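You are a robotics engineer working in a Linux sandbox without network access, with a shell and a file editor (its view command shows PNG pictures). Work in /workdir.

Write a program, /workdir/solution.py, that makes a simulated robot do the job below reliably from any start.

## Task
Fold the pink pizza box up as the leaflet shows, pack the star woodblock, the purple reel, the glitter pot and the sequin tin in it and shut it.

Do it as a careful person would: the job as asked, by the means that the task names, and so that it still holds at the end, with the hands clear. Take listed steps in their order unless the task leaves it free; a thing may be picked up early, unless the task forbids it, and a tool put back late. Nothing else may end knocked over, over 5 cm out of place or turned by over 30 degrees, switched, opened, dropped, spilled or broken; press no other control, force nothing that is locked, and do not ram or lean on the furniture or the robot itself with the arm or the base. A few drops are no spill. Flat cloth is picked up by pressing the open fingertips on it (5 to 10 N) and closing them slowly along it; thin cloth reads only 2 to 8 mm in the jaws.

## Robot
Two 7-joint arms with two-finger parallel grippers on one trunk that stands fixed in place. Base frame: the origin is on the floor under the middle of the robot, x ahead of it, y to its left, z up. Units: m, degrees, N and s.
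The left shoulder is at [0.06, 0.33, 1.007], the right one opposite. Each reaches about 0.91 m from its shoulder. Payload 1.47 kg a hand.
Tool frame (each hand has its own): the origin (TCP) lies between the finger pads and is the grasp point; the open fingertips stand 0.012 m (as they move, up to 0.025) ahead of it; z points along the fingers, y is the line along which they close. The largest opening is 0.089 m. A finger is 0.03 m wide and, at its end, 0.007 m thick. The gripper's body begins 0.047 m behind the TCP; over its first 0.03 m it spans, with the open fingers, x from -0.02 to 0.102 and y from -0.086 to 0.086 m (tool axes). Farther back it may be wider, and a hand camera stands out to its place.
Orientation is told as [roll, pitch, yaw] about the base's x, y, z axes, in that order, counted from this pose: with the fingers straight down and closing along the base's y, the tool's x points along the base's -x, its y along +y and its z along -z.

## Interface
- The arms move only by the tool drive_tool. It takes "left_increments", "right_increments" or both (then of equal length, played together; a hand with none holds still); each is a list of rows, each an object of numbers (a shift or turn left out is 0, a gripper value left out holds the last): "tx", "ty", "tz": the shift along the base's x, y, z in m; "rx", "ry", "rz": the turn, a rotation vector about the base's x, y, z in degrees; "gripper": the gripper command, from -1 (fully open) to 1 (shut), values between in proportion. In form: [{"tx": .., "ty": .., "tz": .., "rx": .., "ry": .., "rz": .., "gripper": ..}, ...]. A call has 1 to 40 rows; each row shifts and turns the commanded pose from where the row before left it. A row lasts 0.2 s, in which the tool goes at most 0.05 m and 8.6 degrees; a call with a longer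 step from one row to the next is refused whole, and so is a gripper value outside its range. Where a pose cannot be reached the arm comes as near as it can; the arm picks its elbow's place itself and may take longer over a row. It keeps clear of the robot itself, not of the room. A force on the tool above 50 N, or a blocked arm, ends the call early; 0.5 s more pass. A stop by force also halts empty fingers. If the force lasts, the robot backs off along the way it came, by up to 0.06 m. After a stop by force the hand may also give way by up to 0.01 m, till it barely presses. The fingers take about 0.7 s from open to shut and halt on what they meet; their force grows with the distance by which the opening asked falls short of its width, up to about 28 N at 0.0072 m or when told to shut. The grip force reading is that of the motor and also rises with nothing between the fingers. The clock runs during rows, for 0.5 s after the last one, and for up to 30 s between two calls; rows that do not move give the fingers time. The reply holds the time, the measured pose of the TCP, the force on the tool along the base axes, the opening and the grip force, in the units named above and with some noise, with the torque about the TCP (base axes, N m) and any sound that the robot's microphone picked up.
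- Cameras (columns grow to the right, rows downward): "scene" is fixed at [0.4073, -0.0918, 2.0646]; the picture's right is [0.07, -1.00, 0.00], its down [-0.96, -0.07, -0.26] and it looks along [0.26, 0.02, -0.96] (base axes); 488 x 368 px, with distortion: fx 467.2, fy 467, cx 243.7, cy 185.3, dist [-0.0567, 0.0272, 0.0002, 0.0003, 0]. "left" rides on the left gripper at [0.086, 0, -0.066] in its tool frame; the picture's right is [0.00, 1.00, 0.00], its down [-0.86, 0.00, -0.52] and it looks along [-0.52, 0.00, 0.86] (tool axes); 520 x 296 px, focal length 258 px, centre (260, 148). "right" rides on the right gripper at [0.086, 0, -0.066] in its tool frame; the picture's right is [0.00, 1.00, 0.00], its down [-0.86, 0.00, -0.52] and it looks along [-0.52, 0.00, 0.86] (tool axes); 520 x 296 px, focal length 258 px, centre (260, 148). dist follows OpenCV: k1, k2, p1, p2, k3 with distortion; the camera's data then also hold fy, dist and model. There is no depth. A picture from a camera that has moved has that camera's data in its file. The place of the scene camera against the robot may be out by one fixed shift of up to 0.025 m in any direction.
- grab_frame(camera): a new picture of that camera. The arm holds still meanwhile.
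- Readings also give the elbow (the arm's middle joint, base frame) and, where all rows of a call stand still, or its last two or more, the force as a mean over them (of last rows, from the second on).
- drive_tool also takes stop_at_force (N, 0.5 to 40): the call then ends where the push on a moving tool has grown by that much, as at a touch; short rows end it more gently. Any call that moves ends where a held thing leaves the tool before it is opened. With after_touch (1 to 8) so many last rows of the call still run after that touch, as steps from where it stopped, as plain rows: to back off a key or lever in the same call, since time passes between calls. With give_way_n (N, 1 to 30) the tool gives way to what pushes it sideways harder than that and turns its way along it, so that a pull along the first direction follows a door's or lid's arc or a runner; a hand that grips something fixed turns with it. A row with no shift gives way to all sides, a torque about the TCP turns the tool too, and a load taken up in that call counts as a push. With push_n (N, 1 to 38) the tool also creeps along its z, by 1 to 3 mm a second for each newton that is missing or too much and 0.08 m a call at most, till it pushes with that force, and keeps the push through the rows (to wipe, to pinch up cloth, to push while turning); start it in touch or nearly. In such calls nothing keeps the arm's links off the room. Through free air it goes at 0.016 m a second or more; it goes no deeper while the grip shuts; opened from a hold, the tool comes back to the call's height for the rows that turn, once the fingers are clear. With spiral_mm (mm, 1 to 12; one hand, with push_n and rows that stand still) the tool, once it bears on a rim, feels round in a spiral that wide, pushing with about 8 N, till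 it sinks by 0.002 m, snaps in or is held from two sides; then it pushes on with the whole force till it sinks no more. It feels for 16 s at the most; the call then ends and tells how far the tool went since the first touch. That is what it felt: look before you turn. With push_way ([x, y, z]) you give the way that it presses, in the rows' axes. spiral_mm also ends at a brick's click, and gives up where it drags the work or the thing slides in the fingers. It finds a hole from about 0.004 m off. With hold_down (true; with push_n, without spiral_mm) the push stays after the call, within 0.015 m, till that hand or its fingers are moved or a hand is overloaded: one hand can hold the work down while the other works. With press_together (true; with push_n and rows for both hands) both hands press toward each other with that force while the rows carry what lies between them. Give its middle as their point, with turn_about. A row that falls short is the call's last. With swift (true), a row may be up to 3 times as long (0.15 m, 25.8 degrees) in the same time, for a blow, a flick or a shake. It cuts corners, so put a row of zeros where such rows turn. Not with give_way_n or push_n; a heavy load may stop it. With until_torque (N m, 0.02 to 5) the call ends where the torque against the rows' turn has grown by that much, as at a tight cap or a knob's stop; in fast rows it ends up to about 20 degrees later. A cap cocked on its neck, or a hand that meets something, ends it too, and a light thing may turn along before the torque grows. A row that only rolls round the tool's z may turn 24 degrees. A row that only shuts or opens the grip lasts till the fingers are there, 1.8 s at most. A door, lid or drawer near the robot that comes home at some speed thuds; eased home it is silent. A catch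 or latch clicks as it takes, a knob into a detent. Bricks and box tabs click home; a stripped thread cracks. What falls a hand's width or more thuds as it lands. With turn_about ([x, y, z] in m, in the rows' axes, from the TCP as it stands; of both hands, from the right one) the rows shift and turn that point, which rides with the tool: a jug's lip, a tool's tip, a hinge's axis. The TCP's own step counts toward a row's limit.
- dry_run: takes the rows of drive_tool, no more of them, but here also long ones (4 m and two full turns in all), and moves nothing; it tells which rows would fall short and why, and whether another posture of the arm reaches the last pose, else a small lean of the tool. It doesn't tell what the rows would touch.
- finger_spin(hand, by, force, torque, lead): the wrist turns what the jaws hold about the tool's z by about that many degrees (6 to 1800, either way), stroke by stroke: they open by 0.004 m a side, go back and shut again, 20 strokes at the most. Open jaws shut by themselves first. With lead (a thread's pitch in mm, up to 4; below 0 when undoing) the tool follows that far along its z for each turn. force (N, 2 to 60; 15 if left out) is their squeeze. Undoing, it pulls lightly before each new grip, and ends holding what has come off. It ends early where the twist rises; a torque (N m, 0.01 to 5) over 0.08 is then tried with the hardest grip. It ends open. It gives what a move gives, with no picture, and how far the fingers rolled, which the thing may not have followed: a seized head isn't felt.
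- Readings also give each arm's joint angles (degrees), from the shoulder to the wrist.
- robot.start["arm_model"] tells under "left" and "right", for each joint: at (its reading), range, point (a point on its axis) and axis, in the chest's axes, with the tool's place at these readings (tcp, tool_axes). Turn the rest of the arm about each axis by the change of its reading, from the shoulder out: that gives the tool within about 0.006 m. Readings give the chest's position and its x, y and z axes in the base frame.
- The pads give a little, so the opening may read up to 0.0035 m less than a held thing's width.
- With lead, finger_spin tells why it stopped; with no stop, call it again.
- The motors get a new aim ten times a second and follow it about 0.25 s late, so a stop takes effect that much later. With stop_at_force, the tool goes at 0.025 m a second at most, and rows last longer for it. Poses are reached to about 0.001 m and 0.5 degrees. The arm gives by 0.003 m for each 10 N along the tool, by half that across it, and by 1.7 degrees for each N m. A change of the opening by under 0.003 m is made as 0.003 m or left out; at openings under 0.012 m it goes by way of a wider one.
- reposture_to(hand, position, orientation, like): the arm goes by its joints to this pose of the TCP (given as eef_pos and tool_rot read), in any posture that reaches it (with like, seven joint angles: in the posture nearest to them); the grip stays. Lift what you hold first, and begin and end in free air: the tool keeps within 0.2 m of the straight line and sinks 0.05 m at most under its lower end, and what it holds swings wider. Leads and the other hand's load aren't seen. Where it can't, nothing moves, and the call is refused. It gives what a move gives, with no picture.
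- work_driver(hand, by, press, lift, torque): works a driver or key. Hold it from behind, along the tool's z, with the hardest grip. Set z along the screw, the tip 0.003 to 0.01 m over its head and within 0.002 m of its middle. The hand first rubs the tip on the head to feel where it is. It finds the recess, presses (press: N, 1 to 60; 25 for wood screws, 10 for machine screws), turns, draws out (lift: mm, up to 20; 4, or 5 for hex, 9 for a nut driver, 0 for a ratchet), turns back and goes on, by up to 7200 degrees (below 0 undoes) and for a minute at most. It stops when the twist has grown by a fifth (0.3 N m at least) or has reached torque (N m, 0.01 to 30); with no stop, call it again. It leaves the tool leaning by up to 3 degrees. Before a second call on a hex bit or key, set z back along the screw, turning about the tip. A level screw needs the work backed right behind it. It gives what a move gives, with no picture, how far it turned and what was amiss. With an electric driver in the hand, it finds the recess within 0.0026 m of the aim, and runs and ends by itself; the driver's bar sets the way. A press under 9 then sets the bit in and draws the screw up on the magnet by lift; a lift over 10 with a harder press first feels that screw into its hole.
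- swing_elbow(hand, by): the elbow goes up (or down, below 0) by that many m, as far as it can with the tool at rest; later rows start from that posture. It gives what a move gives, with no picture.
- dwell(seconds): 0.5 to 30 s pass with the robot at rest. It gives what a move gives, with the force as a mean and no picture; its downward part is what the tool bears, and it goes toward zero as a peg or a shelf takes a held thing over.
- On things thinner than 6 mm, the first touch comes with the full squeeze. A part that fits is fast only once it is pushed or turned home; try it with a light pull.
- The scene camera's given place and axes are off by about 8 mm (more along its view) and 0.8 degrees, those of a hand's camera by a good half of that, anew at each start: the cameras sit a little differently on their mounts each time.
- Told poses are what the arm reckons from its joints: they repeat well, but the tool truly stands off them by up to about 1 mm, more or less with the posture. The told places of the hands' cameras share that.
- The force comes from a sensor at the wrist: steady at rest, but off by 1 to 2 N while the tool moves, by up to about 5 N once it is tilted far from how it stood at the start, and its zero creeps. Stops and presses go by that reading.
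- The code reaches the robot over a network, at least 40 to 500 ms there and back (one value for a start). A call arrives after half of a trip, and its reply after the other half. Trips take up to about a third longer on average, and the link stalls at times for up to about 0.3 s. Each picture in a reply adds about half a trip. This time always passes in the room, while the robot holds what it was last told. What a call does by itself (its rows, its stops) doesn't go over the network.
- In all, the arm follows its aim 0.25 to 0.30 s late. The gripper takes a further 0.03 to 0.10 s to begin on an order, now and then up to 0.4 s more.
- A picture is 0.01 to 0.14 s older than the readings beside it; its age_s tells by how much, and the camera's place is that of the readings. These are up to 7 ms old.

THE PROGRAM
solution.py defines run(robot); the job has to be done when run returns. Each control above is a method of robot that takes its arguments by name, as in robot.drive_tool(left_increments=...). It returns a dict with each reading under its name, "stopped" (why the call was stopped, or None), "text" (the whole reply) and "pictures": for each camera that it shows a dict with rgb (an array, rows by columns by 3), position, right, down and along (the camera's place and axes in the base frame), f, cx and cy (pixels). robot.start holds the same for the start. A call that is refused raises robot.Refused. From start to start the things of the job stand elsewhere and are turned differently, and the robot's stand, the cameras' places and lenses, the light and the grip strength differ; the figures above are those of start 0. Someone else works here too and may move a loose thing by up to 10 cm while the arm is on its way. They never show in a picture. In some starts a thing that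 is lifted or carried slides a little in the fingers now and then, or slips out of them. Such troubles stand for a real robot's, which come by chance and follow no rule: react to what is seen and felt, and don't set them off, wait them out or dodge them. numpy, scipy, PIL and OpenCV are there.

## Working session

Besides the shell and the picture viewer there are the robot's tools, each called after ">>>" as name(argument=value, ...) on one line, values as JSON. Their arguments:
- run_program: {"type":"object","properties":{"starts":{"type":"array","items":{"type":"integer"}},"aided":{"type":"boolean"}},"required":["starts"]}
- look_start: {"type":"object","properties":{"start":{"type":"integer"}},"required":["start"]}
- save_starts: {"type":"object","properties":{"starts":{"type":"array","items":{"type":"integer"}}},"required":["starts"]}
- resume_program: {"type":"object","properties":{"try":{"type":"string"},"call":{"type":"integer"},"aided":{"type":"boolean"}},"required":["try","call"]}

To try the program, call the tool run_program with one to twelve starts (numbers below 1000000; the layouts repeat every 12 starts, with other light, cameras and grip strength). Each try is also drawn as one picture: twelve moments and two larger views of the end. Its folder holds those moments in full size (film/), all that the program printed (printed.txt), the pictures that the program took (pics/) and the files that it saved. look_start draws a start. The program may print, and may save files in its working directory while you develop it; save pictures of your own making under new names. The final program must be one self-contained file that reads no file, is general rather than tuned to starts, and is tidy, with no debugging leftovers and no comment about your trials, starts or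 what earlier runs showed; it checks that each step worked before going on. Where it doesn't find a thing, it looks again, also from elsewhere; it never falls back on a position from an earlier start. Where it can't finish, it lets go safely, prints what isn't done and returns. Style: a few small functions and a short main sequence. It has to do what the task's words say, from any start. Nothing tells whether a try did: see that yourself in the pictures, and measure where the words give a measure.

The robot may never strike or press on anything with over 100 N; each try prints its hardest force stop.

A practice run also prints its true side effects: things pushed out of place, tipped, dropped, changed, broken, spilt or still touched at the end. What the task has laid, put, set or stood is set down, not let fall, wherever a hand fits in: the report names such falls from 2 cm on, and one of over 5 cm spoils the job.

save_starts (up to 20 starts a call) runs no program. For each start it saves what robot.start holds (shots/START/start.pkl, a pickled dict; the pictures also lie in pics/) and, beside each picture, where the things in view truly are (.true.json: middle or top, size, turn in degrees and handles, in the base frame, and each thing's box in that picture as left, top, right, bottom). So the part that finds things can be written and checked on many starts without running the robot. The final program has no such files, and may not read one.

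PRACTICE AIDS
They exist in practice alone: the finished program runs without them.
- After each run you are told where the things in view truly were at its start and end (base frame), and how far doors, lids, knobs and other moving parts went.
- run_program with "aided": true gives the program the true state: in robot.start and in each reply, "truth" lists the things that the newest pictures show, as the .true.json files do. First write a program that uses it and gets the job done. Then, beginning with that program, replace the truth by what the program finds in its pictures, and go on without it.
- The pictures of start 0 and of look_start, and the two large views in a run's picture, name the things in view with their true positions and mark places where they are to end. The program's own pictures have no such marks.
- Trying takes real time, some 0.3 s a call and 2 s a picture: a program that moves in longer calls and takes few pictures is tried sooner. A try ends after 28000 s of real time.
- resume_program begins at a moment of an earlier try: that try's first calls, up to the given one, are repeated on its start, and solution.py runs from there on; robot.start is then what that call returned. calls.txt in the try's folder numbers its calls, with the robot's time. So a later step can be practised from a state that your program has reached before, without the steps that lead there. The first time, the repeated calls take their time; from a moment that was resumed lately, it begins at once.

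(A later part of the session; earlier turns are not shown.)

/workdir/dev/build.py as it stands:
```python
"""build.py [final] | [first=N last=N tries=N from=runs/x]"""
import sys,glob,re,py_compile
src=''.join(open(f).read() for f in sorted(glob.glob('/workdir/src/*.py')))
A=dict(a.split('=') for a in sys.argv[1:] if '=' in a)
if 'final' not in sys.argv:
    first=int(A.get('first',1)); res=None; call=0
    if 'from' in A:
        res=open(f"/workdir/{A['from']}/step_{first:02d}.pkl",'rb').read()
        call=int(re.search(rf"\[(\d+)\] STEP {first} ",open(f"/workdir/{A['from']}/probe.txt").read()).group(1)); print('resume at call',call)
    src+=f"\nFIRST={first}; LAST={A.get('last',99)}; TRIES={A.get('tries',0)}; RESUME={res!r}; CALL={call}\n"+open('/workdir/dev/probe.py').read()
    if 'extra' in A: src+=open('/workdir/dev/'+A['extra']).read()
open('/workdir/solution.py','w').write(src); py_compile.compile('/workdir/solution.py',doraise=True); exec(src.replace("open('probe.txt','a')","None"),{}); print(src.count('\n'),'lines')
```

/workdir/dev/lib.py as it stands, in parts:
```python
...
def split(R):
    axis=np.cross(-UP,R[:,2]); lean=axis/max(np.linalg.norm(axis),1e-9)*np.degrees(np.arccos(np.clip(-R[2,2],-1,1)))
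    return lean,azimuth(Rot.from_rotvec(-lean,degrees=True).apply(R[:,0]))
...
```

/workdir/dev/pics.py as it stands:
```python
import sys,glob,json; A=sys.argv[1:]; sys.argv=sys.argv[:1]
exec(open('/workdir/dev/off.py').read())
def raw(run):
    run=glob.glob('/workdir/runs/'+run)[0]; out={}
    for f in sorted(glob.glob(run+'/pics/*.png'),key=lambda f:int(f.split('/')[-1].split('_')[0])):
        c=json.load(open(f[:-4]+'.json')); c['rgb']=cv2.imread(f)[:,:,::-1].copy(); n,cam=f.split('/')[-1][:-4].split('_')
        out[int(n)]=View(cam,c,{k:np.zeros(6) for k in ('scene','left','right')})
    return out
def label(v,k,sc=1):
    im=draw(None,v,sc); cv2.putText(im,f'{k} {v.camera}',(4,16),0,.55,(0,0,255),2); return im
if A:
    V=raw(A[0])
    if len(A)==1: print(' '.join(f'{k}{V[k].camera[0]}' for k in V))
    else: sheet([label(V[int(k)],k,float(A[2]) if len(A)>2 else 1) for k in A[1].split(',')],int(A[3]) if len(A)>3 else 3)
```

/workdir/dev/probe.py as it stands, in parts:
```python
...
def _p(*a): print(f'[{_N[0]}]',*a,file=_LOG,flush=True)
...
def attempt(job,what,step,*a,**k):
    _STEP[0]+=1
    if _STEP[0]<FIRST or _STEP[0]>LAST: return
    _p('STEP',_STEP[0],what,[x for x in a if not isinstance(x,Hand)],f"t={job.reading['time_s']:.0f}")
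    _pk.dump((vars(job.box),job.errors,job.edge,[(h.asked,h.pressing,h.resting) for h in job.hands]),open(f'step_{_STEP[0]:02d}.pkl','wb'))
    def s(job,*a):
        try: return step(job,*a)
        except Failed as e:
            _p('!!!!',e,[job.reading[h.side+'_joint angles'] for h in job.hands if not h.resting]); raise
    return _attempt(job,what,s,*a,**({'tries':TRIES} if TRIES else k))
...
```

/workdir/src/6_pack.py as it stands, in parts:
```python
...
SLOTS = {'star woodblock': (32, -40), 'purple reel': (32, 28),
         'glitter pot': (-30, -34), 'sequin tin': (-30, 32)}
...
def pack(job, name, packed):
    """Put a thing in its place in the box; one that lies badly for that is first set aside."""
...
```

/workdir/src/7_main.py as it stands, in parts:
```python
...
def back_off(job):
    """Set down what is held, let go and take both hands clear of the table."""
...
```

>>> resume_program(try="065_start51", call=426)

```text
start 51: the program crashed; ended at 870 s after 16 calls; force stops 1, the hardest at 50 N; side effects: none; picture: runs/066_start51/film.png
truly, at the start (base frame, m): pink pizza box middle [0.607, -0.03, 0.741], turned -172.0 degrees; star woodblock middle [0.625, 0.287, 0.752], turned 32.0 degrees; pink pizza box inside top [0.607, -0.032, 0.743], turned -172.0 degrees; purple reel middle [0.716, 0.243, 0.75], turned -120.0 degrees; glitter pot middle [0.527, 0.218, 0.752], turned -147.0 degrees; sequin tin middle [0.8, -0.225, 0.75], turned -98.0 degrees; pink pizza box inner wall middle [0.587, 0.119, 0.741], turned to 0.0 degrees (shut 90.0, open 0.0); pink pizza box right back ear middle [0.521, -0.147, 0.741], turned to 0.0 degrees (shut 90.0, open 0.0); pink pizza box right front ear middle [0.493, 0.062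, 0.741], turned to 0.0 degrees (shut 90.0, open 0.0); pink pizza box wall top middle [0.59, 0.097, 0.741], turned to 0.0 degrees (shut 90.0, open 0.0); pink pizza box right side middle [0.507, -0.043, 0.741], turned to 0.0 degrees (shut 90.0, open 0.0); pink pizza box front wall middle [0.593, 0.075, 0.741], turned to -0.0 degrees (shut 90.0, open 0.0); pink pizza box right lid wing middle [0.544, -0.249, 0.741], turned to 0.0 degrees (shut 90.0, open 0.0); pink pizza box back wall middle [0.621, -0.135, 0.741], turned to -0.0 degrees (shut 90.0, open 0.0); pink pizza box lid middle [0.634, -0.234, 0.741], turned to 0.0 degrees (shut 90.0, open 0.0); pink pizza box left front ear middle [0.692, 0.089, 0.741], turned to 0.0 degrees (shut 90.0, open 0.0)
truly, at the end (base frame, m): pink pizza box middle [0.55, -0.078, 0.741], turned -2.0 degrees; star woodblock middle [0.583, -0.119, 0.755], turned 21.0 degrees; pink pizza box inside top [0.551, -0.077, 0.743], turned -2.0 degrees; purple reel middle [0.716, 0.243, 0.75], turned -120.0 degrees; glitter pot middle [0.577, 0.372, 0.752], turned -127.0 degrees; sequin tin middle [0.8, -0.225, 0.75], turned -98.0 degrees; pink pizza box left side middle [0.468, -0.076, 0.761], turned to 88.2 degrees (shut 90.0, open 0.0); pink pizza box left front ear middle [0.489, -0.16, 0.761], turned to 89.5 degrees (shut 90.0, open 0.0); pink pizza box left back ear middle [0.493, 0.007, 0.761], turned to 87.9 degrees (shut 90.0, open 0.0); pink pizza box wall top middle [0.548, -0.162, 0.78], turned to 81.1 degrees (shut 90.0, open 0.0); pink pizza box inner wall middle [0.548, -0.158, 0.762], turned to 97.7 degrees (shut 90.0, open 0.0); pink pizza box front wall middle [0.548, -0.165, 0.761], turned to 89.3 degrees (shut 90.0,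 open 0.0); pink pizza box back wall middle [0.554, 0.025, 0.75], turned to 26.9 degrees (shut 90.0, open 0.0); pink pizza box left lid wing middle [0.481, 0.114, 0.808], turned to 95.2 degrees (shut 90.0, open 0.0); pink pizza box right front ear middle [0.606, -0.164, 0.761], turned to 89.5 degrees (shut 90.0, open 0.0); pink pizza box right side middle [0.633, -0.081, 0.761], turned to 88.2 degrees (shut 90.0, open 0.0)
truly, parts that move: pink pizza box inner wall turns from 90 (shut) to 0 (open) degrees: 0 at the start, 0 to 109.4 on the way, 97.7 at the end; pink pizza box right back ear turns from 90 (shut) to 0 (open) degrees: 0 at the start, -27.9 to 172 on the way, 90.8 at the end; pink pizza box right front ear turns from 90 (shut) to 0 (open) degrees: 0 at the start, -27.9 to 164.4 on the way, 89.5 at the end; pink pizza box wall top turns from 90 (shut) to 0 (open) degrees: 0 at the start, 0 to 97.6 on the way, 81.1 at the end; pink pizza box right side turns from 90 (shut) to 0 (open) degrees: 0 at the start, 0 to 146.2 on the way, 88.2 at the end; pink pizza box front wall turns from 90 (shut) to 0 (open) degrees: -0 at the start, -0 to 90.8 on the way, 89.3 at the end; pink pizza box right lid wing turns from 90 (shut) to 0 (open) degrees: 0 at the start, -0.4 to 142.3 on the way, 81.1 at the end; pink pizza box back wall turns from 90 (shut) to 0 (open) degrees: -0 at the start, -0 to 82.8 on the way, 26.9 at the end
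Traceback (most recent call last):
  File "solution.py", line 1565, in run
    pack_box(job)
    ~~~~~~~~^^^^^
  File "solution.py", line 1552, in pack_box
    if name not in packed:
       ^^^^^^^^^^^^^^^^^^
TypeError: argument of type 'NoneType' is not iterable
```

```bash
cd /workdir; cat runs/066_start51/probe.txt; cat runs/066_start51/printed.txt | head; grep -n "stopped\|force on the tool" runs/066_start51/texts.txt | head; python3 dev/build.py final; md5sum solution.py
```

```text
[426] STEP 19 packing the star woodblock ['star woodblock', set()] t=848
[430]   inspect q0.67 [550.2 -80.7] -1.7 fw=89 top=82 in=97 bw=26 flap=54 Ls=89 Lfe=89 Lbe=90 Lw=96 Rs=89 Rfe=89 Rbe=94 Rw=81
Traceback (most recent call last):
  File "solution.py", line 1565, in run
    pack_box(job)
    ~~~~~~~~^^^^^
  File "solution.py", line 1552, in pack_box
    if name not in packed:
1574 lines
2a92d300c171f7cf3c109bf37563b3d7  solution.py
```

```bash
cd /workdir; grep -n "stops so far\|^####" runs/066_start51/texts.txt | head -40; python3 dev/pics.py '066_start51'; cat runs/066_start51/calls.txt | tail -22
```

```text
1:#### [427] grab_frame {'camera': 'scene'} 
3:#### [428] drive_tool {'right_increments': 11} 
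24:stops so far: 1, the hardest at 50 N
25:#### [429] drive_tool {'right_increments': 1} 
48:stops so far: 1, the hardest at 50 N
49:#### [430] grab_frame {'camera': 'right'} 
51:#### [431] reposture_to {'hand': 'right', 'position': [0.3, -0.42, 0.98], 'orientation': [0, 0, 180], 'like': [0, -40, 0, 145, 0, 75, 0]} 
71:stops so far: 1, the hardest at 50 N
72:#### [432] drive_tool {'right_increments': 11} 
93:stops so far: 1, the hardest at 50 N
94:#### [433] drive_tool {'right_increments': 4, 'stop_at_force': 10} 
115:stops so far: 1, the hardest at 50 N
116:#### [434] drive_tool {'right_increments': 1, 'stop_at_force': 10} 
137:stops so far: 1, the hardest at 50 N
138:#### [435] drive_tool {'right_increments': 1} 
161:stops so far: 1, the hardest at 50 N
162:#### [436] grab_frame {'camera': 'right'} 
164:#### [437] drive_tool {'right_increments': 2} 
185:stops so far: 1, the hardest at 50 N
186:#### [438] reposture_to {'hand': 'right', 'position': [0.3, -0.42, 0.98], 'orientation': [0, 0, 180], 'like': [0, -40, 0, 145, 0, 75, 0]} 
206:stops so far: 1, the hardest at 50 N
207:#### [439] drive_tool {'right_increments': 11} 
228:stops so far: 1, the hardest at 50 N
229:#### [440] drive_tool {'right_increments': 3, 'stop_at_force': 10} 
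250:stops so far: 1, the hardest at 50 N
251:#### [441] drive_tool {'right_increments': 1} 
274:stops so far: 1, the hardest at 50 N
275:#### [442] grab_frame {'camera': 'right'} 
477s 480r 486r 492r
421 841.9 s drive_tool
422 842.0 s grab_frame
423 843.4 s drive_tool
424 844.8 s drive_tool
425 846.3 s drive_tool
426 848.5 s reposture_to
427 848.6 s grab_frame
428 852.1 s drive_tool
429 852.9 s drive_tool
430 853.0 s grab_frame
431 855.3 s reposture_to
432 858.2 s drive_tool
433 859.8 s drive_tool
434 860.6 s drive_tool
435 861.5 s drive_tool
436 861.6 s grab_frame
437 862.8 s drive_tool
438 864.9 s reposture_to
439 867.9 s drive_tool
440 869.1 s drive_tool
441 870.0 s drive_tool
442 870.1 s grab_frame
```

View /workdir/runs/066_start51/film.png

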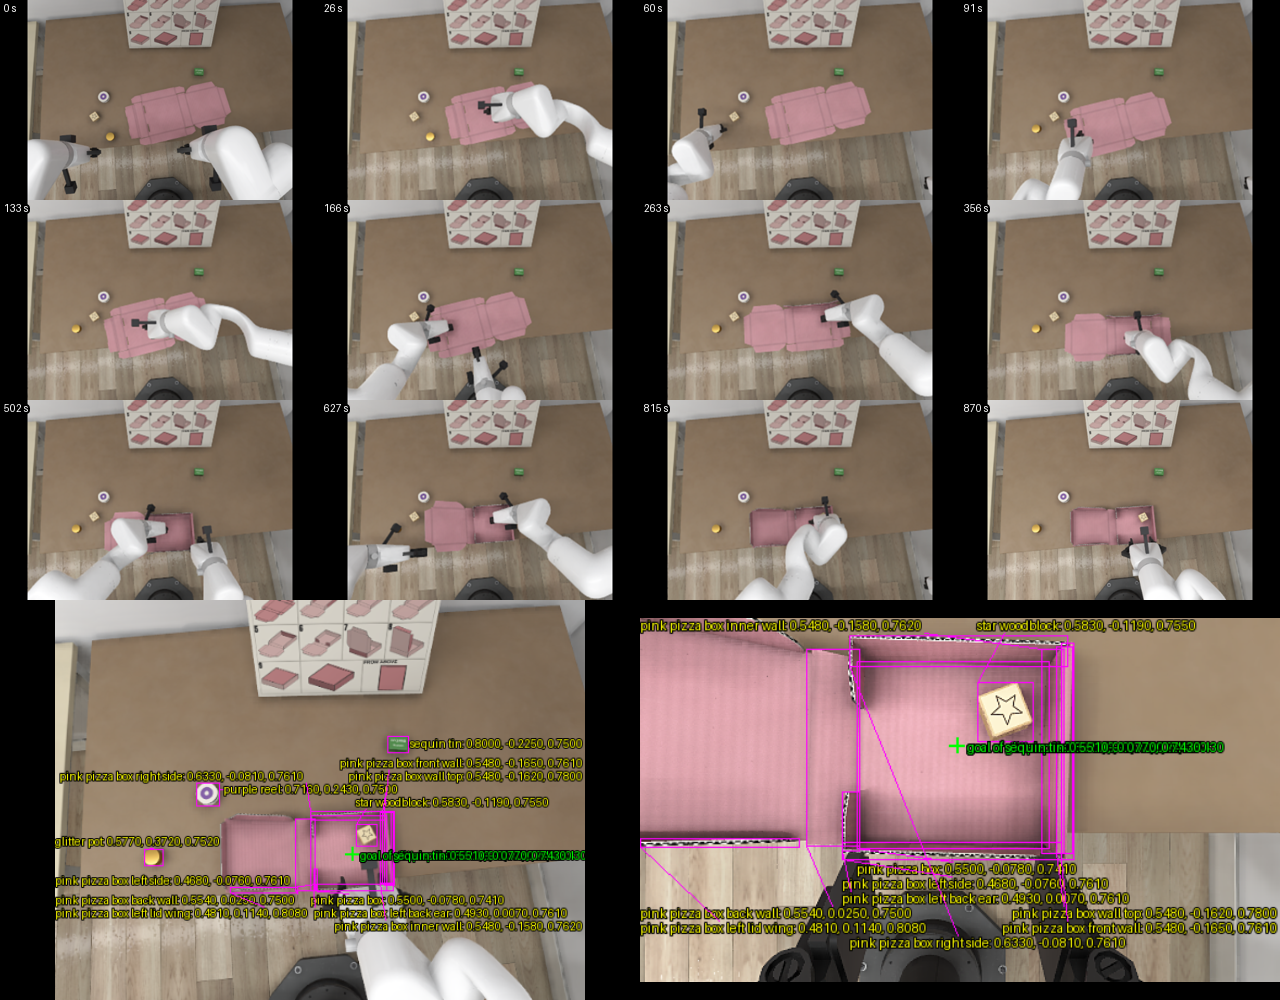

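```bash
cd /workdir; paste <(head -426 runs/065_start51/calls.txt) <(head -426 runs/066_start51/calls.txt) | awk '{d=$6-$2; if ((d-p)>0.25||(d-p)<-0.25) print $1,$2,$6,$4,d-p; p=d}' | head -40; sed -i 's/    if _STEP\[0\]<FIRST or _STEP\[0\]>LAST: return$/    if _STEP[0]>LAST: raise SystemExit\n    if _STEP[0]<FIRST: return set(SLOTS) if step is pack and FIRST>22 else set(list(SLOTS)[:_STEP[0]-18]) if step is pack else None/' dev/probe.py; grep -n "_STEP\[0\]<FIRST" dev/probe.py
```

```text
154 323.7 323.5 drive_tool -0.3
170 351.3 351.5 reposture_to 0.7
172 355.7 356.5 drive_tool 0.6
179 366.6 368.2 reposture_to 0.6
186 382.0 382.8 drive_tool -0.6
192 397.2 397.1 drive_tool -0.8
214 442.1 441.0 drive_tool -0.9
216 446.2 444.3 drive_tool -0.7
227 479.4 476.9 drive_tool -0.7
232 487.4 485.4 drive_tool 0.6
245 507.1 504.5 drive_tool -0.9
246 509.8 506.6 reposture_to -0.6
248 515.2 511.6 reposture_to -0.5
258 534.2 531.3 drive_tool 0.6
259 535.6 533.5 drive_tool 0.8
266 546.2 544.9 reposture_to 0.8
269 551.7 551.3 drive_tool 0.7
280 576.7 575.6 drive_tool -0.6
290 599.1 599.0 drive_tool 0.8
302 626.5 627.0 drive_tool 0.7
328 674.7 676.2 drive_tool 0.7
368 747.4 750.4 drive_tool 0.8
369 748.2 752.0 drive_tool 0.8
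370 749.9 754.4 drive_tool 0.7
379 767.1 772.3 reposture_to 0.8
382 772.7 777.3 drive_tool -0.6
383 773.6 778.9 drive_tool 0.7
388 780.7 786.8 drive_tool 0.8
389 781.6 788.5 drive_tool 0.8
405 810.1 817.3 drive_tool 0.3
406 812.5 818.9 drive_tool -0.8
407 815.6 821.3 reposture_to -0.7
410 819.5 825.9 drive_tool 0.7
411 820.4 827.5 drive_tool 0.7
423 836.8 843.4 drive_tool -0.6
43:    if _STEP[0]<FIRST: return set(SLOTS) if step is pack and FIRST>22 else set(list(SLOTS)[:_STEP[0]-18]) if step is pack else None
```

```bash
cd /workdir; cat > dev/x_intray.py <<'E'

def pack_box(job):
    for slot in ((-20,-52),(52,0),(0,20),(32,-40)):
        SLOTS['star woodblock']=slot
        try: _p('RESULT',pack(job,'star woodblock',set()))
        except Failed as e: _p('!!!',e); back_off(job)
    raise SystemExit
E
python3 dev/build.py first=19 last=19 from=runs/fake extra=x_intray.py
```

```text
resume at call 426
1648 lines
```

>>> resume_program(try="065_start51", call=426)

```text
start 51: the program ran to its end; ended at 1054 s after 136 calls; force stops 0; side effects: none; picture: runs/067_start51/film.png
truly, at the start (base frame, m): pink pizza box middle [0.607, -0.03, 0.741], turned -172.0 degrees; star woodblock middle [0.625, 0.287, 0.752], turned 32.0 degrees; pink pizza box inside top [0.607, -0.032, 0.743], turned -172.0 degrees; purple reel middle [0.716, 0.243, 0.75], turned -120.0 degrees; glitter pot middle [0.527, 0.218, 0.752], turned -147.0 degrees; sequin tin middle [0.8, -0.225, 0.75], turned -98.0 degrees; pink pizza box inner wall middle [0.587, 0.119, 0.741], turned to 0.0 degrees (shut 90.0, open 0.0); pink pizza box right back ear middle [0.521, -0.147, 0.741], turned to 0.0 degrees (shut 90.0, open 0.0); pink pizza box right front ear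 middle [0.493, 0.062, 0.741], turned to 0.0 degrees (shut 90.0, open 0.0); pink pizza box wall top middle [0.59, 0.097, 0.741], turned to 0.0 degrees (shut 90.0, open 0.0); pink pizza box right side middle [0.507, -0.043, 0.741], turned to 0.0 degrees (shut 90.0, open 0.0); pink pizza box front wall middle [0.593, 0.075, 0.741], turned to -0.0 degrees (shut 90.0, open 0.0); pink pizza box right lid wing middle [0.544, -0.249, 0.741], turned to 0.0 degrees (shut 90.0, open 0.0); pink pizza box back wall middle [0.621, -0.135, 0.741], turned to -0.0 degrees (shut 90.0, open 0.0); pink pizza box lid middle [0.634, -0.234, 0.741], turned to 0.0 degrees (shut 90.0, open 0.0); pink pizza box left front ear middle [0.692, 0.089, 0.741], turned to 0.0 degrees (shut 90.0, open 0.0)
truly, at the end (base frame, m): pink pizza box middle [0.553, -0.082, 0.741], turned -2.0 degrees; star woodblock middle [0.584, -0.125, 0.755], turned -91.0 degrees; pink pizza box inside top [0.553, -0.08, 0.743], turned -2.0 degrees; purple reel middle [0.716, 0.243, 0.75], turned -120.0 degrees; glitter pot middle [0.577, 0.372, 0.752], turned -127.0 degrees; sequin tin middle [0.8, -0.225, 0.75], turned -98.0 degrees; pink pizza box left side middle [0.471, -0.08, 0.761], turned to 88.3 degrees (shut 90.0, open 0.0); pink pizza box left back ear middle [0.495, 0.004, 0.761], turned to 87.9 degrees (shut 90.0, open 0.0); pink pizza box wall top middle [0.551, -0.165, 0.78], turned to 82.8 degrees (shut 90.0, open 0.0); pink pizza box inner wall middle [0.551, -0.162, 0.762], turned to 96.0 degrees (shut 90.0, open 0.0); pink pizza box front wall middle [0.551, -0.169, 0.761], turned to 89.3 degrees (shut 90.0, open 0.0); pink pizza box back wall middle [0.556, 0.022, 0.75], turned to 27.0 degrees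 (shut 90.0, open 0.0); pink pizza box left lid wing middle [0.483, 0.11, 0.808], turned to 95.2 degrees (shut 90.0, open 0.0); pink pizza box right side middle [0.635, -0.084, 0.761], turned to 88.3 degrees (shut 90.0, open 0.0); pink pizza box right back ear middle [0.616, -0.001, 0.761], turned to 90.8 degrees (shut 90.0, open 0.0); pink pizza box lid middle [0.558, 0.112, 0.794], turned to -1.5 degrees (shut 90.0, open 0.0)
truly, parts that move: pink pizza box inner wall turns from 90 (shut) to 0 (open) degrees: 0 at the start, 0 to 97.7 on the way, 96 at the end; pink pizza box right back ear turns from 90 (shut) to 0 (open) degrees: 0 at the start, 0 to 90.8 on the way, 90.8 at the end; pink pizza box right front ear turns from 90 (shut) to 0 (open) degrees: 0 at the start, 0 to 89.5 on the way, 89.5 at the end; pink pizza box wall top turns from 90 (shut) to 0 (open) degrees: 0 at the start, 0 to 82.8 on the way, 82.8 at the end; pink pizza box right side turns from 90 (shut) to 0 (open) degrees: 0 at the start, 0 to 88.3 on the way, 88.3 at the end; pink pizza box front wall turns from 90 (shut) to 0 (open) degrees: -0 at the start, -0 to 89.3 on the way, 89.3 at the end; pink pizza box right lid wing turns from 90 (shut) to 0 (open) degrees: 0 at the start, 0 to 81.1 on the way, 81.1 at the end; pink pizza box back wall turns from 90 (shut) to 0 (open) degrees: -0 at the start, -0 to 27 on the way, 27 at the end
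```

```bash
cd /workdir; python3 dev/build.py final; cut -c1-200 runs/067*/probe.txt; python3 dev/pics.py '067*'
```

```text
1574 lines
[430]   inspect q0.69 [550.3 -81. ] -1.7 fw=89 top=82 in=97 bw=26 flap=54 Ls=89 Lfe=89 Lbe=90 Lw=97 Rs=89 Rfe=89 Rbe=93 Rw=82
[435]   pick star woodblock  right [ 583. -121.] yaw 22 tilt 5 room 2
[440]   w 0.0344
[445]   carried to [ 528.7 -132.4]
[465] !!! the star woodblock is not in the box
[471]   inspect q0.69 [551.3 -84.9] -1.6 fw=89 top=82 in=97 bw=26 flap=52 Ls=89 Lfe=89 Lbe=90 Lw=97 Rs=89 Rfe=89 Rbe=93 Rw=80
[476]   pick star woodblock  right [ 530.7 -134.8] yaw 90 tilt 5 room 11
[481]   w 0.0355
[486]   carried to [603.2 -86.3]
[506] !!! the star woodblock is not in the box
[512]   inspect q0.69 [551.6 -84.9] -1.6 fw=89 top=82 in=97 bw=26 flap=51 Ls=89 Lfe=89 Lbe=90 Lw=97 Rs=89 Rfe=89 Rbe=93 Rw=81
[517]   pick star woodblock  right [605.  -87.6] yaw 0 tilt 5 room 9
[522]   w 0.0355
[527]   carried to [552.1 -64.9]
[533] RESULT {'star woodblock'}
[541]   inspect q0.70 [552.3 -84.6] -1.5 fw=89 top=82 in=97 bw=26 flap=50 Ls=89 Lfe=89 Lbe=90 Lw=97 Rs=89 Rfe=89 Rbe=93 Rw=81
[546]   pick star woodblock  right [553.1 -65.9] yaw 0 tilt 5 room 29
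[551]   w 0.0355
[556]   carried to [ 583.2 -125.4]
[562] RESULT {'star woodblock'}
478s 481r 486r 489r 502r 506r 512l 517r 519s 523r 528r 531r 544r 548r 554l 559r 561s 565r 570r 573r 586r 589s 594r 599r 602r 615r
```

```bash
cd /workdir; awk 'length>100' solution.py | wc -l; python3 -m pyflakes solution.py 2>&1 | head; md5sum solution.py; cp -r src src_068; diff -r src_065 src | head -120
```

```text
0
python3.13: No module named pyflakes
2a92d300c171f7cf3c109bf37563b3d7  solution.py
diff -r src_065/3_hand.py src/3_hand.py
142a143,147
>         self.approach(goal)
> 
>     def approach(self, goal):
>         """Go straight to a pose, slowly and by touch."""
>         target, R, _ = goal
diff -r src_065/6_pack.py src/6_pack.py
9d8
< OPEN_BY = .028  # how much wider than a thing the fingers open
49,52c48,51
< def obstacles(box, others):
<     rings = [other.middle + UP * .025 + heading(angle) * THINGS[other.name][0][0] * .55 * MM
<              for other in others for angle in range(0, 360, 20)]
<     return np.vstack([rim_points(box)] + rings)
---
> def well_inside(box, thing):
>     reach = abs(box.local(thing.middle)[:2]) + THINGS[thing.name][0][0] / 2
>     return not thing.fallen and (reach < 68).all()
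> 
53a53,55
> def open_grasp(box, grasp, width):
>     """The pose round a thing with the fingers open, less wide between the tray's walls."""
>     return grasp_pose(*grasp, width + (.012 if in_tray(box, grasp[0]) else .028))
55,57c57,63
< def room_to_grasp(grasp, width, points):
<     """How far the open hand stays from these points on its way down."""
<     position, R, opening = grasp_pose(*grasp, width + OPEN_BY)
---
> 
> def room_to_grasp(box, grasp, width, others=()):
>     """How far the open hand stays from the box and from these things on its way down."""
>     rings = [other.middle + UP * .025 + heading(angle) * THINGS[other.name][0][0] * .55 * MM
>              for other in others for angle in range(0, 360, 20)]
>     points = np.vstack([rim_points(box)] + rings)
>     position, R, opening = open_grasp(box, grasp, width)
77c83,84
<     base, points = thing.middle + UP * .003 * in_tray(box, thing.middle), obstacles(box, others)
---
>     inside = in_tray(box, thing.middle)
>     base = thing.middle + UP * .003 * inside
86,87c93,94
<         cramped = max(0, MARGIN - room_to_grasp(grasp, width, points)) / MM
<         askew = abs(turn - 90 * quarters) * cornered
---
>         cramped = max(0, MARGIN - room_to_grasp(box, grasp, width, others)) / MM
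>         askew = abs(turn - 90 * quarters) * cornered * (10 if inside else 1)
95c102
<     position, R, opening = grasp_pose(*grasp, width + OPEN_BY)
---
>     position, R, opening = open_grasp(job.box, grasp, width)
99c106
<     hand.travel((position, R, opening), 0)
---
>     hand.approach((position, R, opening))
165c172
<     if room_to_grasp(grasp, width, rim_points(box)) < -MARGIN and not in_tray(box, grasp[0]):
---
>     if room_to_grasp(box, grasp, width) < -MARGIN and not in_tray(box, grasp[0]):
201,202c208
<             packed |= {name for name, middle, _, fallen in seen.values() if not fallen
<                        and (abs(job.box.local(middle)[:2]) + THINGS[name][0][0] / 2 < 68).all()}
---
>             packed |= {name for name, thing in seen.items() if well_inside(job.box, thing)}
228,229c234
<     gap = min(room_to_grasp(grasp, width, rim_points(box)),
<               room_to_carry(box, grasps, width, CARRY_HEIGHT))
---
>     gap = min(room_to_grasp(box, grasp, width), room_to_carry(box, grasps, width, CARRY_HEIGHT))
245c250
<             if room_to_grasp(grasp, width, rim_points(moved)) > MARGIN + abs(y) ** .5 / 20:
---
>             if room_to_grasp(moved, grasp, width) > MARGIN + abs(y) ** .5 / 20:
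270,271c275,277
<     pick(job, hand, view, thing, grasps[0], width)
<     carry(hand, grasps, CARRY_HEIGHT)
---
>     if not well_inside(job.box, thing) or length(level(thing.middle - grasps[-1][0])) > .01:
>         pick(job, hand, view, thing, grasps[0], width)
>         carry(hand, grasps, CARRY_HEIGHT)
```

>>> run_program(starts=[48,49,53,56,58,59])

```text
start 48: the program ran to its end; ended at 1151 s after 610 calls; force stops 0; side effects: none; picture: runs/068_start48/film.png
truly, at the start (base frame, m): pink pizza box middle [0.672, -0.222, 0.741], turned 10.0 degrees; star woodblock middle [0.779, 0.016, 0.752], turned -37.0 degrees; pink pizza box inside top [0.672, -0.22, 0.743], turned 10.0 degrees; purple reel middle [0.697, 0.182, 0.75], turned -25.0 degrees; glitter pot middle [0.612, 0.229, 0.752], turned 99.0 degrees; sequin tin middle [0.882, -0.176, 0.75], turned -95.0 degrees; pink pizza box left side middle [0.573, -0.24, 0.741], turned to 0.0 degrees (shut 90.0, open 0.0); pink pizza box left back ear middle [0.554, -0.137, 0.741], turned to 0.0 degrees (shut 90.0, open 0.0); pink pizza box left front ear middle [0.592, -0.345, 0.741], turned to 0.0 degrees (shut 90.0, open 0.0); pink pizza box back wall middle [0.653, -0.118, 0.741], turned to -0.0 degrees (shut 90.0, open 0.0); pink pizza box left lid wing middle [0.545, -0.033, 0.741], turned to 0.0 degrees (shut 90.0, open 0.0); pink pizza box front wall middle [0.691, -0.326, 0.741], turned to -0.0 degrees (shut 90.0, open 0.0); pink pizza box wall top middle [0.695, -0.348, 0.741], turned to 0.0 degrees (shut 90.0, open 0.0); pink pizza box inner wall middle [0.699, -0.37, 0.741], turned to 0.0 degrees (shut 90.0, open 0.0); pink pizza box lid middle [0.635, -0.019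, 0.741], turned to 0.0 degrees (shut 90.0, open 0.0); pink pizza box right side middle [0.771, -0.204, 0.741], turned to 0.0 degrees (shut 90.0, open 0.0)
truly, at the end (base frame, m): pink pizza box inside top [0.627, 0.071, 0.743], turned -180.0 degrees
truly, parts that move: pink pizza box left side turns from 90 (shut) to 0 (open) degrees: 0 at the start, 0 to 146.4 on the way, 88.8 at the end; pink pizza box left back ear turns from 90 (shut) to 0 (open) degrees: 0 at the start, -28.5 to 170.1 on the way, 89.3 at the end; pink pizza box left front ear turns from 90 (shut) to 0 (open) degrees: 0 at the start, -28.6 to 161.2 on the way, 89.4 at the end; pink pizza box back wall turns from 90 (shut) to 0 (open) degrees: -0 at the start, -0 to 90.7 on the way, 88 at the end; pink pizza box left lid wing turns from 90 (shut) to 0 (open) degrees: 0 at the start, 0 to 155.7 on the way, 86.8 at the end; pink pizza box front wall turns from 90 (shut) to 0 (open) degrees: -0 at the start, -0 to 90.8 on the way, 89.3 at the end; pink pizza box wall top turns from 90 (shut) to 0 (open) degrees: 0 at the start, 0 to 97.2 on the way, 81.6 at the end; pink pizza box inner wall turns from 90 (shut) to 0 (open) degrees: 0 at the start, 0 to 109 on the way, 97.6 at the end
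bringing the blank to the edge: the glitter pot has been moved
The box is folded, packed and shut.

start 49: the program ran to its end; ended at 1105 s after 580 calls; force stops 0; side effects: none; picture: runs/068_start49/film.png
truly, at the start (base frame, m): pink pizza box middle [0.639, 0.068, 0.741], turned -179.0 degrees; star woodblock middle [0.714, 0.363, 0.752], turned -156.0 degrees; pink pizza box inside top [0.639, 0.066, 0.743], turned -179.0 degrees; purple reel middle [0.757, 0.292, 0.75], turned -75.0 degrees; glitter pot middle [0.816, 0.082, 0.752], turned -32.0 degrees; sequin tin middle [0.772, -0.332, 0.75], turned -131.0 degrees; pink pizza box right lid wing middle [0.552, -0.143, 0.741], turned to 0.0 degrees (shut 90.0, open 0.0); pink pizza box right back ear middle [0.541, -0.039, 0.741], turned to 0.0 degrees (shut 90.0, open 0.0); pink pizza box lid middle [0.643, -0.138, 0.741], turned to 0.0 degrees (shut 90.0, open 0.0); pink pizza box right side middle [0.538, 0.066, 0.741], turned to 0.0 degrees (shut 90.0, open 0.0); pink pizza box back wall middle [0.641, -0.038, 0.741], turned to -0.0 degrees (shut 90.0, open 0.0); pink pizza box lid flap middle [0.645, -0.234, 0.741], turned to 0.0 degrees (shut 90.0, open 0.0); pink pizza box left lid wing middle [0.735, -0.139, 0.741], turned to 0.0 degrees (shut 90.0, open 0.0); pink pizza box right front ear middle [0.536, 0.173, 0.741], turned to 0.0 degrees (shut 90.0, open 0.0); pink pizza box left back ear middle [0.741, -0.035, 0.741], turned to 0.0 degrees (shut 90.0, open 0.0); pink pizza box front wall middle [0.637, 0.174, 0.741], turned to -0.0 degrees (shut 90.0, open 0.0)
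truly, at the end (base frame, m): pink pizza box inside top [0.574, -0.07, 0.743], turned 0.0 degrees; glitter pot middle [0.543, -0.106, 0.755], turned -13.0 degrees; pink pizza box wall top middle [0.574, -0.156, 0.78], turned to 84.6 degrees (shut 90.0, open 0.0); pink pizza box inner wall middle [0.574, -0.152, 0.761], turned to 94.8 degrees (shut 90.0, open 0.0)
truly, parts that move: pink pizza box right lid wing turns from 90 (shut) to 0 (open) degrees: 0 at the start, -0.1 to 172 on the way, 94.5 at the end; pink pizza box right back ear turns from 90 (shut) to 0 (open) degrees: 0 at the start, -25.6 to 172 on the way, 89.2 at the end; pink pizza box lid turns from 90 (shut) to 0 (open) degrees: 0 at the start, -0.7 to 93.2 on the way, 93.2 at the end; pink pizza box right side turns from 90 (shut) to 0 (open) degrees: 0 at the start, 0 to 145 on the way, 88.9 at the end; pink pizza box back wall turns from 90 (shut) to 0 (open) degrees: -0 at the start, -0.2 to 90.7 on the way, 86.7 at the end; pink pizza box lid flap turns from 90 (shut) to 0 (open) degrees: 0 at the start, 0 to 111.4 on the way, 85.4 at the end; pink pizza box left lid wing turns from 90 (shut) to 0 (open) degrees: 0 at the start, 0 to 172 on the way, 93.7 at the end; pink pizza box right front ear turns from 90 (shut) to 0 (open) degrees: 0 at the start, -25.7 to 162.7 on the way, 89.5 at the end
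The box is folded, packed and shut.

start 53: the program ran to its end; ended at 1246 s after 660 calls; force stops 0; side effects: none; picture: runs/068_start53/film.png
truly, at the start (base frame, m): pink pizza box middle [0.649, -0.044, 0.741], turned 169.0 degrees; star woodblock middle [0.541, 0.157, 0.752], turned 64.0 degrees; pink pizza box inside top [0.649, -0.045, 0.743], turned 169.0 degrees; purple reel middle [0.678, 0.229, 0.75], turned 84.0 degrees; glitter pot middle [0.571, 0.236, 0.752], turned 162.0 degrees; sequin tin middle [0.823, -0.414, 0.75], turned 61.0 degrees; pink pizza box right lid wing middle [0.518, -0.23, 0.741], turned to 0.0 degrees (shut 90.0, open 0.0); pink pizza box lid middle [0.608, -0.246, 0.741], turned to 0.0 degrees (shut 90.0, open 0.0); pink pizza box right back ear middle [0.53, -0.127, 0.741], turned to 0.0 degrees (shut 90.0, open 0.0); pink pizza box lid flap middle [0.589, -0.34, 0.741], turned to 0.0 degrees (shut 90.0, open 0.0); pink pizza box back wall middle [0.628, -0.147, 0.741], turned to -0.0 degrees (shut 90.0, open 0.0); pink pizza box left lid wing middle [0.697, -0.267, 0.741], turned to 0.0 degrees (shut 90.0, open 0.0); pink pizza box right side middle [0.55, -0.024, 0.741], turned to 0.0 degrees (shut 90.0, open 0.0); pink pizza box left back ear middle [0.726, -0.167, 0.741], turned to 0.0 degrees (shut 90.0, open 0.0); pink pizza box right front ear middle [0.572, 0.081, 0.741], turned to 0.0 degrees (shut 90.0, open 0.0); pink pizza box left side middle [0.748, -0.064, 0.741], turned to 0.0 degrees (shut 90.0, open 0.0)
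truly, at the end (base frame, m): pink pizza box middle [0.576, -0.074, 0.741], turned -2.0 degrees; pink pizza box inside top [0.576, -0.072, 0.743], turned -2.0 degrees; glitter pot middle [0.542, -0.108, 0.755], turned 169.0 degrees; pink pizza box wall top middle [0.573, -0.158, 0.78], turned to 83.3 degrees (shut 90.0, open 0.0); pink pizza box front wall middle [0.573, -0.161, 0.761], turned to 89.3 degrees (shut 90.0, open 0.0); pink pizza box lid flap middle [0.573, -0.149, 0.765], turned to 85.5 degrees (shut 90.0, open 0.0)
truly, parts that move: pink pizza box right lid wing turns from 90 (shut) to 0 (open) degrees: 0 at the start, -0.3 to 172 on the way, 95.5 at the end; pink pizza box lid turns from 90 (shut) to 0 (open) degrees: 0 at the start, -0.8 to 93.1 on the way, 93.1 at the end; pink pizza box right back ear turns from 90 (shut) to 0 (open) degrees: 0 at the start, -32.7 to 172 on the way, 89.6 at the end; pink pizza box lid flap turns from 90 (shut) to 0 (open) degrees: 0 at the start, 0 to 111.3 on the way, 85.5 at the end; pink pizza box back wall turns from 90 (shut) to 0 (open) degrees: -0 at the start, -0 to 90.8 on the way, 86.7 at the end; pink pizza box left lid wing turns from 90 (shut) to 0 (open) degrees: 0 at the start, -0.1 to 172 on the way, 93.3 at the end; pink pizza box right side turns from 90 (shut) to 0 (open) degrees: 0 at the start, 0 to 147.3 on the way, 88.9 at the end; pink pizza box left back ear turns from 90 (shut) to 0 (open) degrees: 0 at the start, -27.9 to 169.9 on the way, 89.5 at the end
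folding the back ears: ('back ear', 1) stands at 58 degrees
The box is folded, packed and shut.

start 56: the program ran to its end; ended at 1198 s after 618 calls; force stops 0; side effects: none; picture: runs/068_start56/film.png
truly, at the start (base frame, m): pink pizza box middle [0.636, -0.161, 0.741], turned -163.0 degrees; star woodblock middle [0.823, -0.066, 0.752], turned -96.0 degrees; pink pizza box inside top [0.636, -0.163, 0.743], turned -163.0 degrees; purple reel middle [0.559, 0.265, 0.75], turned 34.0 degrees; glitter pot middle [0.753, 0.155, 0.752], turned -126.0 degrees; sequin tin middle [0.863, -0.393, 0.75], turned 74.0 degrees; pink pizza box inner wall middle [0.592, -0.018, 0.741], turned to 0.0 degrees (shut 90.0, open 0.0); pink pizza box right side middle [0.54, -0.191, 0.741], turned to 0.0 degrees (shut 90.0, open 0.0); pink pizza box right front ear middle [0.509, -0.089, 0.741], turned to 0.0 degrees (shut 90.0, open 0.0); pink pizza box wall top middle [0.598, -0.039, 0.741], turned to 0.0 degrees (shut 90.0, open 0.0); pink pizza box right back ear middle [0.571, -0.291, 0.741], turned to 0.0 degrees (shut 90.0, open 0.0); pink pizza box front wall middle [0.605, -0.06, 0.741], turned to -0.0 degrees (shut 90.0, open 0.0); pink pizza box left front ear middle [0.7, -0.03, 0.741], turned to 0.0 degrees (shut 90.0, open 0.0); pink pizza box back wall middle [0.667, -0.262, 0.741], turned to -0.0 degrees (shut 90.0, open 0.0); pink pizza box right lid wing middle [0.61, -0.388, 0.741], turned to 0.0 degrees (shut 90.0, open 0.0)
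truly, at the end (base frame, m): pink pizza box middle [0.576, -0.074, 0.741], turned -1.0 degrees; pink pizza box inside top [0.576, -0.072, 0.743], turned -1.0 degrees; glitter pot middle [0.545, -0.111, 0.755], turned -114.0 degrees; pink pizza box wall top middle [0.575, -0.158, 0.78], turned to 81.2 degrees (shut 90.0, open 0.0); pink pizza box front wall middle [0.574, -0.161, 0.761], turned to 89.3 degrees (shut 90.0, open 0.0); pink pizza box inner wall middle [0.575, -0.154, 0.762], turned to 98.0 degrees (shut 90.0, open 0.0)
truly, parts that move: pink pizza box inner wall turns from 90 (shut) to 0 (open) degrees: 0 at the start, 0 to 108.5 on the way, 98 at the end; pink pizza box right side turns from 90 (shut) to 0 (open) degrees: 0 at the start, 0 to 146.3 on the way, 88.9 at the end; pink pizza box right front ear turns from 90 (shut) to 0 (open) degrees: 0 at the start, -28.1 to 163.8 on the way, 89.5 at the end; pink pizza box wall top turns from 90 (shut) to 0 (open) degrees: 0 at the start, 0 to 96.8 on the way, 81.2 at the end; pink pizza box right back ear turns from 90 (shut) to 0 (open) degrees: 0 at the start, -28.1 to 171.7 on the way, 89.9 at the end; pink pizza box front wall turns from 90 (shut) to 0 (open) degrees: -0 at the start, -0 to 90.9 on the way, 89.3 at the end; pink pizza box left front ear turns from 90 (shut) to 0 (open) degrees: 0 at the start, -22.1 to 159.4 on the way, 89.5 at the end; pink pizza box back wall turns from 90 (shut) to 0 (open) degrees: -0 at the start, -0 to 90.7 on the way, 86.7 at the end
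bringing the blank to the edge: the purple reel has been moved
The box is folded, packed and shut.

start 58: the program ran to its end; ended at 1172 s after 541 calls; force stops 0; side effects: none; picture: runs/068_start58/film.png
truly, at the start (base frame, m): pink pizza box middle [0.655, 0.031, 0.741], turned 169.0 degrees; star woodblock middle [0.769, 0.324, 0.752], turned -120.0 degrees; pink pizza box inside top [0.655, 0.029, 0.743], turned 169.0 degrees; purple reel middle [0.611, 0.269, 0.75], turned 140.0 degrees; glitter pot middle [0.691, 0.261, 0.752], turned -27.0 degrees; sequin tin middle [0.825, -0.307, 0.75], turned -12.0 degrees; pink pizza box right back ear middle [0.537, -0.053, 0.741], turned to 0.0 degrees (shut 90.0, open 0.0); pink pizza box right lid wing middle [0.526, -0.157, 0.741], turned to 0.0 degrees (shut 90.0, open 0.0); pink pizza box back wall middle [0.635, -0.073, 0.741], turned to -0.0 degrees (shut 90.0, open 0.0); pink pizza box lid middle [0.616, -0.172, 0.741], turned to 0.0 degrees (shut 90.0, open 0.0); pink pizza box right side middle [0.556, 0.05, 0.741], turned to 0.0 degrees (shut 90.0, open 0.0); pink pizza box lid flap middle [0.598, -0.266, 0.741], turned to 0.0 degrees (shut 90.0, open 0.0); pink pizza box left lid wing middle [0.706, -0.191, 0.741], turned to 0.0 degrees (shut 90.0, open 0.0); pink pizza box left back ear middle [0.734, -0.091, 0.741], turned to 0.0 degrees (shut 90.0, open 0.0); pink pizza box right front ear middle [0.577, 0.155, 0.741], turned to 0.0 degrees (shut 90.0, open 0.0); pink pizza box left side middle [0.754, 0.012, 0.741], turned to 0.0 degrees (shut 90.0, open 0.0)
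truly, at the end (base frame, m): pink pizza box middle [0.575, -0.07, 0.741], turned -2.0 degrees; pink pizza box inside top [0.575, -0.069, 0.743], turned -2.0 degrees; glitter pot middle [0.541, -0.104, 0.755], turned -9.0 degrees; pink pizza box wall top middle [0.572, -0.154, 0.78], turned to 84.2 degrees (shut 90.0, open 0.0); pink pizza box front wall middle [0.572, -0.157, 0.761], turned to 89.2 degrees (shut 90.0, open 0.0); pink pizza box inner wall middle [0.572, -0.15, 0.761], turned to 95.0 degrees (shut 90.0, open 0.0)
truly, parts that move: pink pizza box right back ear turns from 90 (shut) to 0 (open) degrees: 0 at the start, -30.9 to 172 on the way, 89.4 at the end; pink pizza box right lid wing turns from 90 (shut) to 0 (open) degrees: 0 at the start, -0.2 to 156.9 on the way, 86.8 at the end; pink pizza box back wall turns from 90 (shut) to 0 (open) degrees: -0 at the start, -0 to 90.7 on the way, 86.6 at the end; pink pizza box lid turns from 90 (shut) to 0 (open) degrees: 0 at the start, -0.9 to 93.2 on the way, 93.2 at the end; pink pizza box right side turns from 90 (shut) to 0 (open) degrees: 0 at the start, 0 to 146.9 on the way, 88.9 at the end; pink pizza box lid flap turns from 90 (shut) to 0 (open) degrees: 0 at the start, 0 to 108.9 on the way, 85.6 at the end; pink pizza box left lid wing turns from 90 (shut) to 0 (open) degrees: 0 at the start, 0 to 172 on the way, 94.8 at the end; pink pizza box left back ear turns from 90 (shut) to 0 (open) degrees: 0 at the start, -29.8 to 170.1 on the way, 89.2 at the end
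The box is folded, packed and shut.

start 59: the program ran to its end; ended at 1093 s after 561 calls; force stops 0; side effects: none; picture: runs/068_start59/film.png
truly, at the start (base frame, m): pink pizza box middle [0.635, 0.076, 0.741], turned 174.0 degrees; star woodblock middle [0.701, 0.296, 0.752], turned -140.0 degrees; pink pizza box inside top [0.635, 0.074, 0.743], turned 174.0 degrees; purple reel middle [0.845, 0.277, 0.75], turned -155.0 degrees; glitter pot middle [0.784, -0.117, 0.752], turned 37.0 degrees; sequin tin middle [0.778, -0.232, 0.75], turned -20.0 degrees; pink pizza box right front ear middle [0.547, 0.193, 0.741], turned to 0.0 degrees (shut 90.0, open 0.0); pink pizza box right side middle [0.535, 0.087, 0.741], turned to 0.0 degrees (shut 90.0, open 0.0); pink pizza box wall top middle [0.649, 0.203, 0.741], turned to 0.0 degrees (shut 90.0, open 0.0); pink pizza box inner wall middle [0.652, 0.225, 0.741], turned to 0.0 degrees (shut 90.0, open 0.0); pink pizza box front wall middle [0.647, 0.181, 0.741], turned to -0.0 degrees (shut 90.0, open 0.0); pink pizza box right back ear middle [0.524, -0.018, 0.741], turned to 0.0 degrees (shut 90.0, open 0.0)
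truly, at the end (base frame, m): pink pizza box inside top [0.575, -0.072, 0.743], turned -1.0 degrees; purple reel middle [0.605, -0.047, 0.753], turned -152.0 degrees; pink pizza box wall top middle [0.573, -0.157, 0.78], turned to 82.5 degrees (shut 90.0, open 0.0); pink pizza box inner wall middle [0.573, -0.153, 0.762], turned to 96.6 degrees (shut 90.0, open 0.0)
truly, parts that move: pink pizza box right front ear turns from 90 (shut) to 0 (open) degrees: 0 at the start, -28.2 to 162.7 on the way, 89.5 at the end; pink pizza box right side turns from 90 (shut) to 0 (open) degrees: 0 at the start, 0 to 146.4 on the way, 88.9 at the end; pink pizza box wall top turns from 90 (shut) to 0 (open) degrees: 0 at the start, 0 to 96.6 on the way, 82.5 at the end; pink pizza box inner wall turns from 90 (shut) to 0 (open) degrees: 0 at the start, 0 to 108.9 on the way, 96.6 at the end; pink pizza box front wall turns from 90 (shut) to 0 (open) degrees: -0 at the start, -0 to 90.8 on the way, 89.3 at the end; pink pizza box right back ear turns from 90 (shut) to 0 (open) degrees: 0 at the start, -28.1 to 171.3 on the way, 90.1 at the end; pink pizza box lid flap turns from 90 (shut) to 0 (open) degrees: 0 at the start, 0 to 115.8 on the way, 85.9 at the end; pink pizza box right lid wing turns from 90 (shut) to 0 (open) degrees: 0 at the start, -0.1 to 158 on the way, 86.8 at the end
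The box is folded, packed and shut.
```

```bash
cd /workdir; cat > dev/ends.py <<'E'
import sys,glob,cv2,numpy as np
rows=[]
for r in sorted(glob.glob('/workdir/runs/'+sys.argv[1])):
    P=sorted((f for f in glob.glob(r+'/pics/*.png') if 'scene' not in f),key=lambda f:int(f.split('/')[-1].split('_')[0]))
    film=cv2.imread(r+'/film.png')[400:600,985:1255]
    ims=[cv2.imread(P[-2]),cv2.imread(P[-1]),cv2.resize(film,(400,296))]
    row=np.hstack(ims); cv2.putText(row,r.split('/')[-1],(4,18),0,.6,(0,0,255),2); rows.append(row)
cv2.imwrite('/workdir/a.png',cv2.resize(np.vstack(rows),None,fx=.85,fy=.85,interpolation=cv2.INTER_AREA))
E
python3 dev/ends.py '068*'
```

```text
(no output)
```

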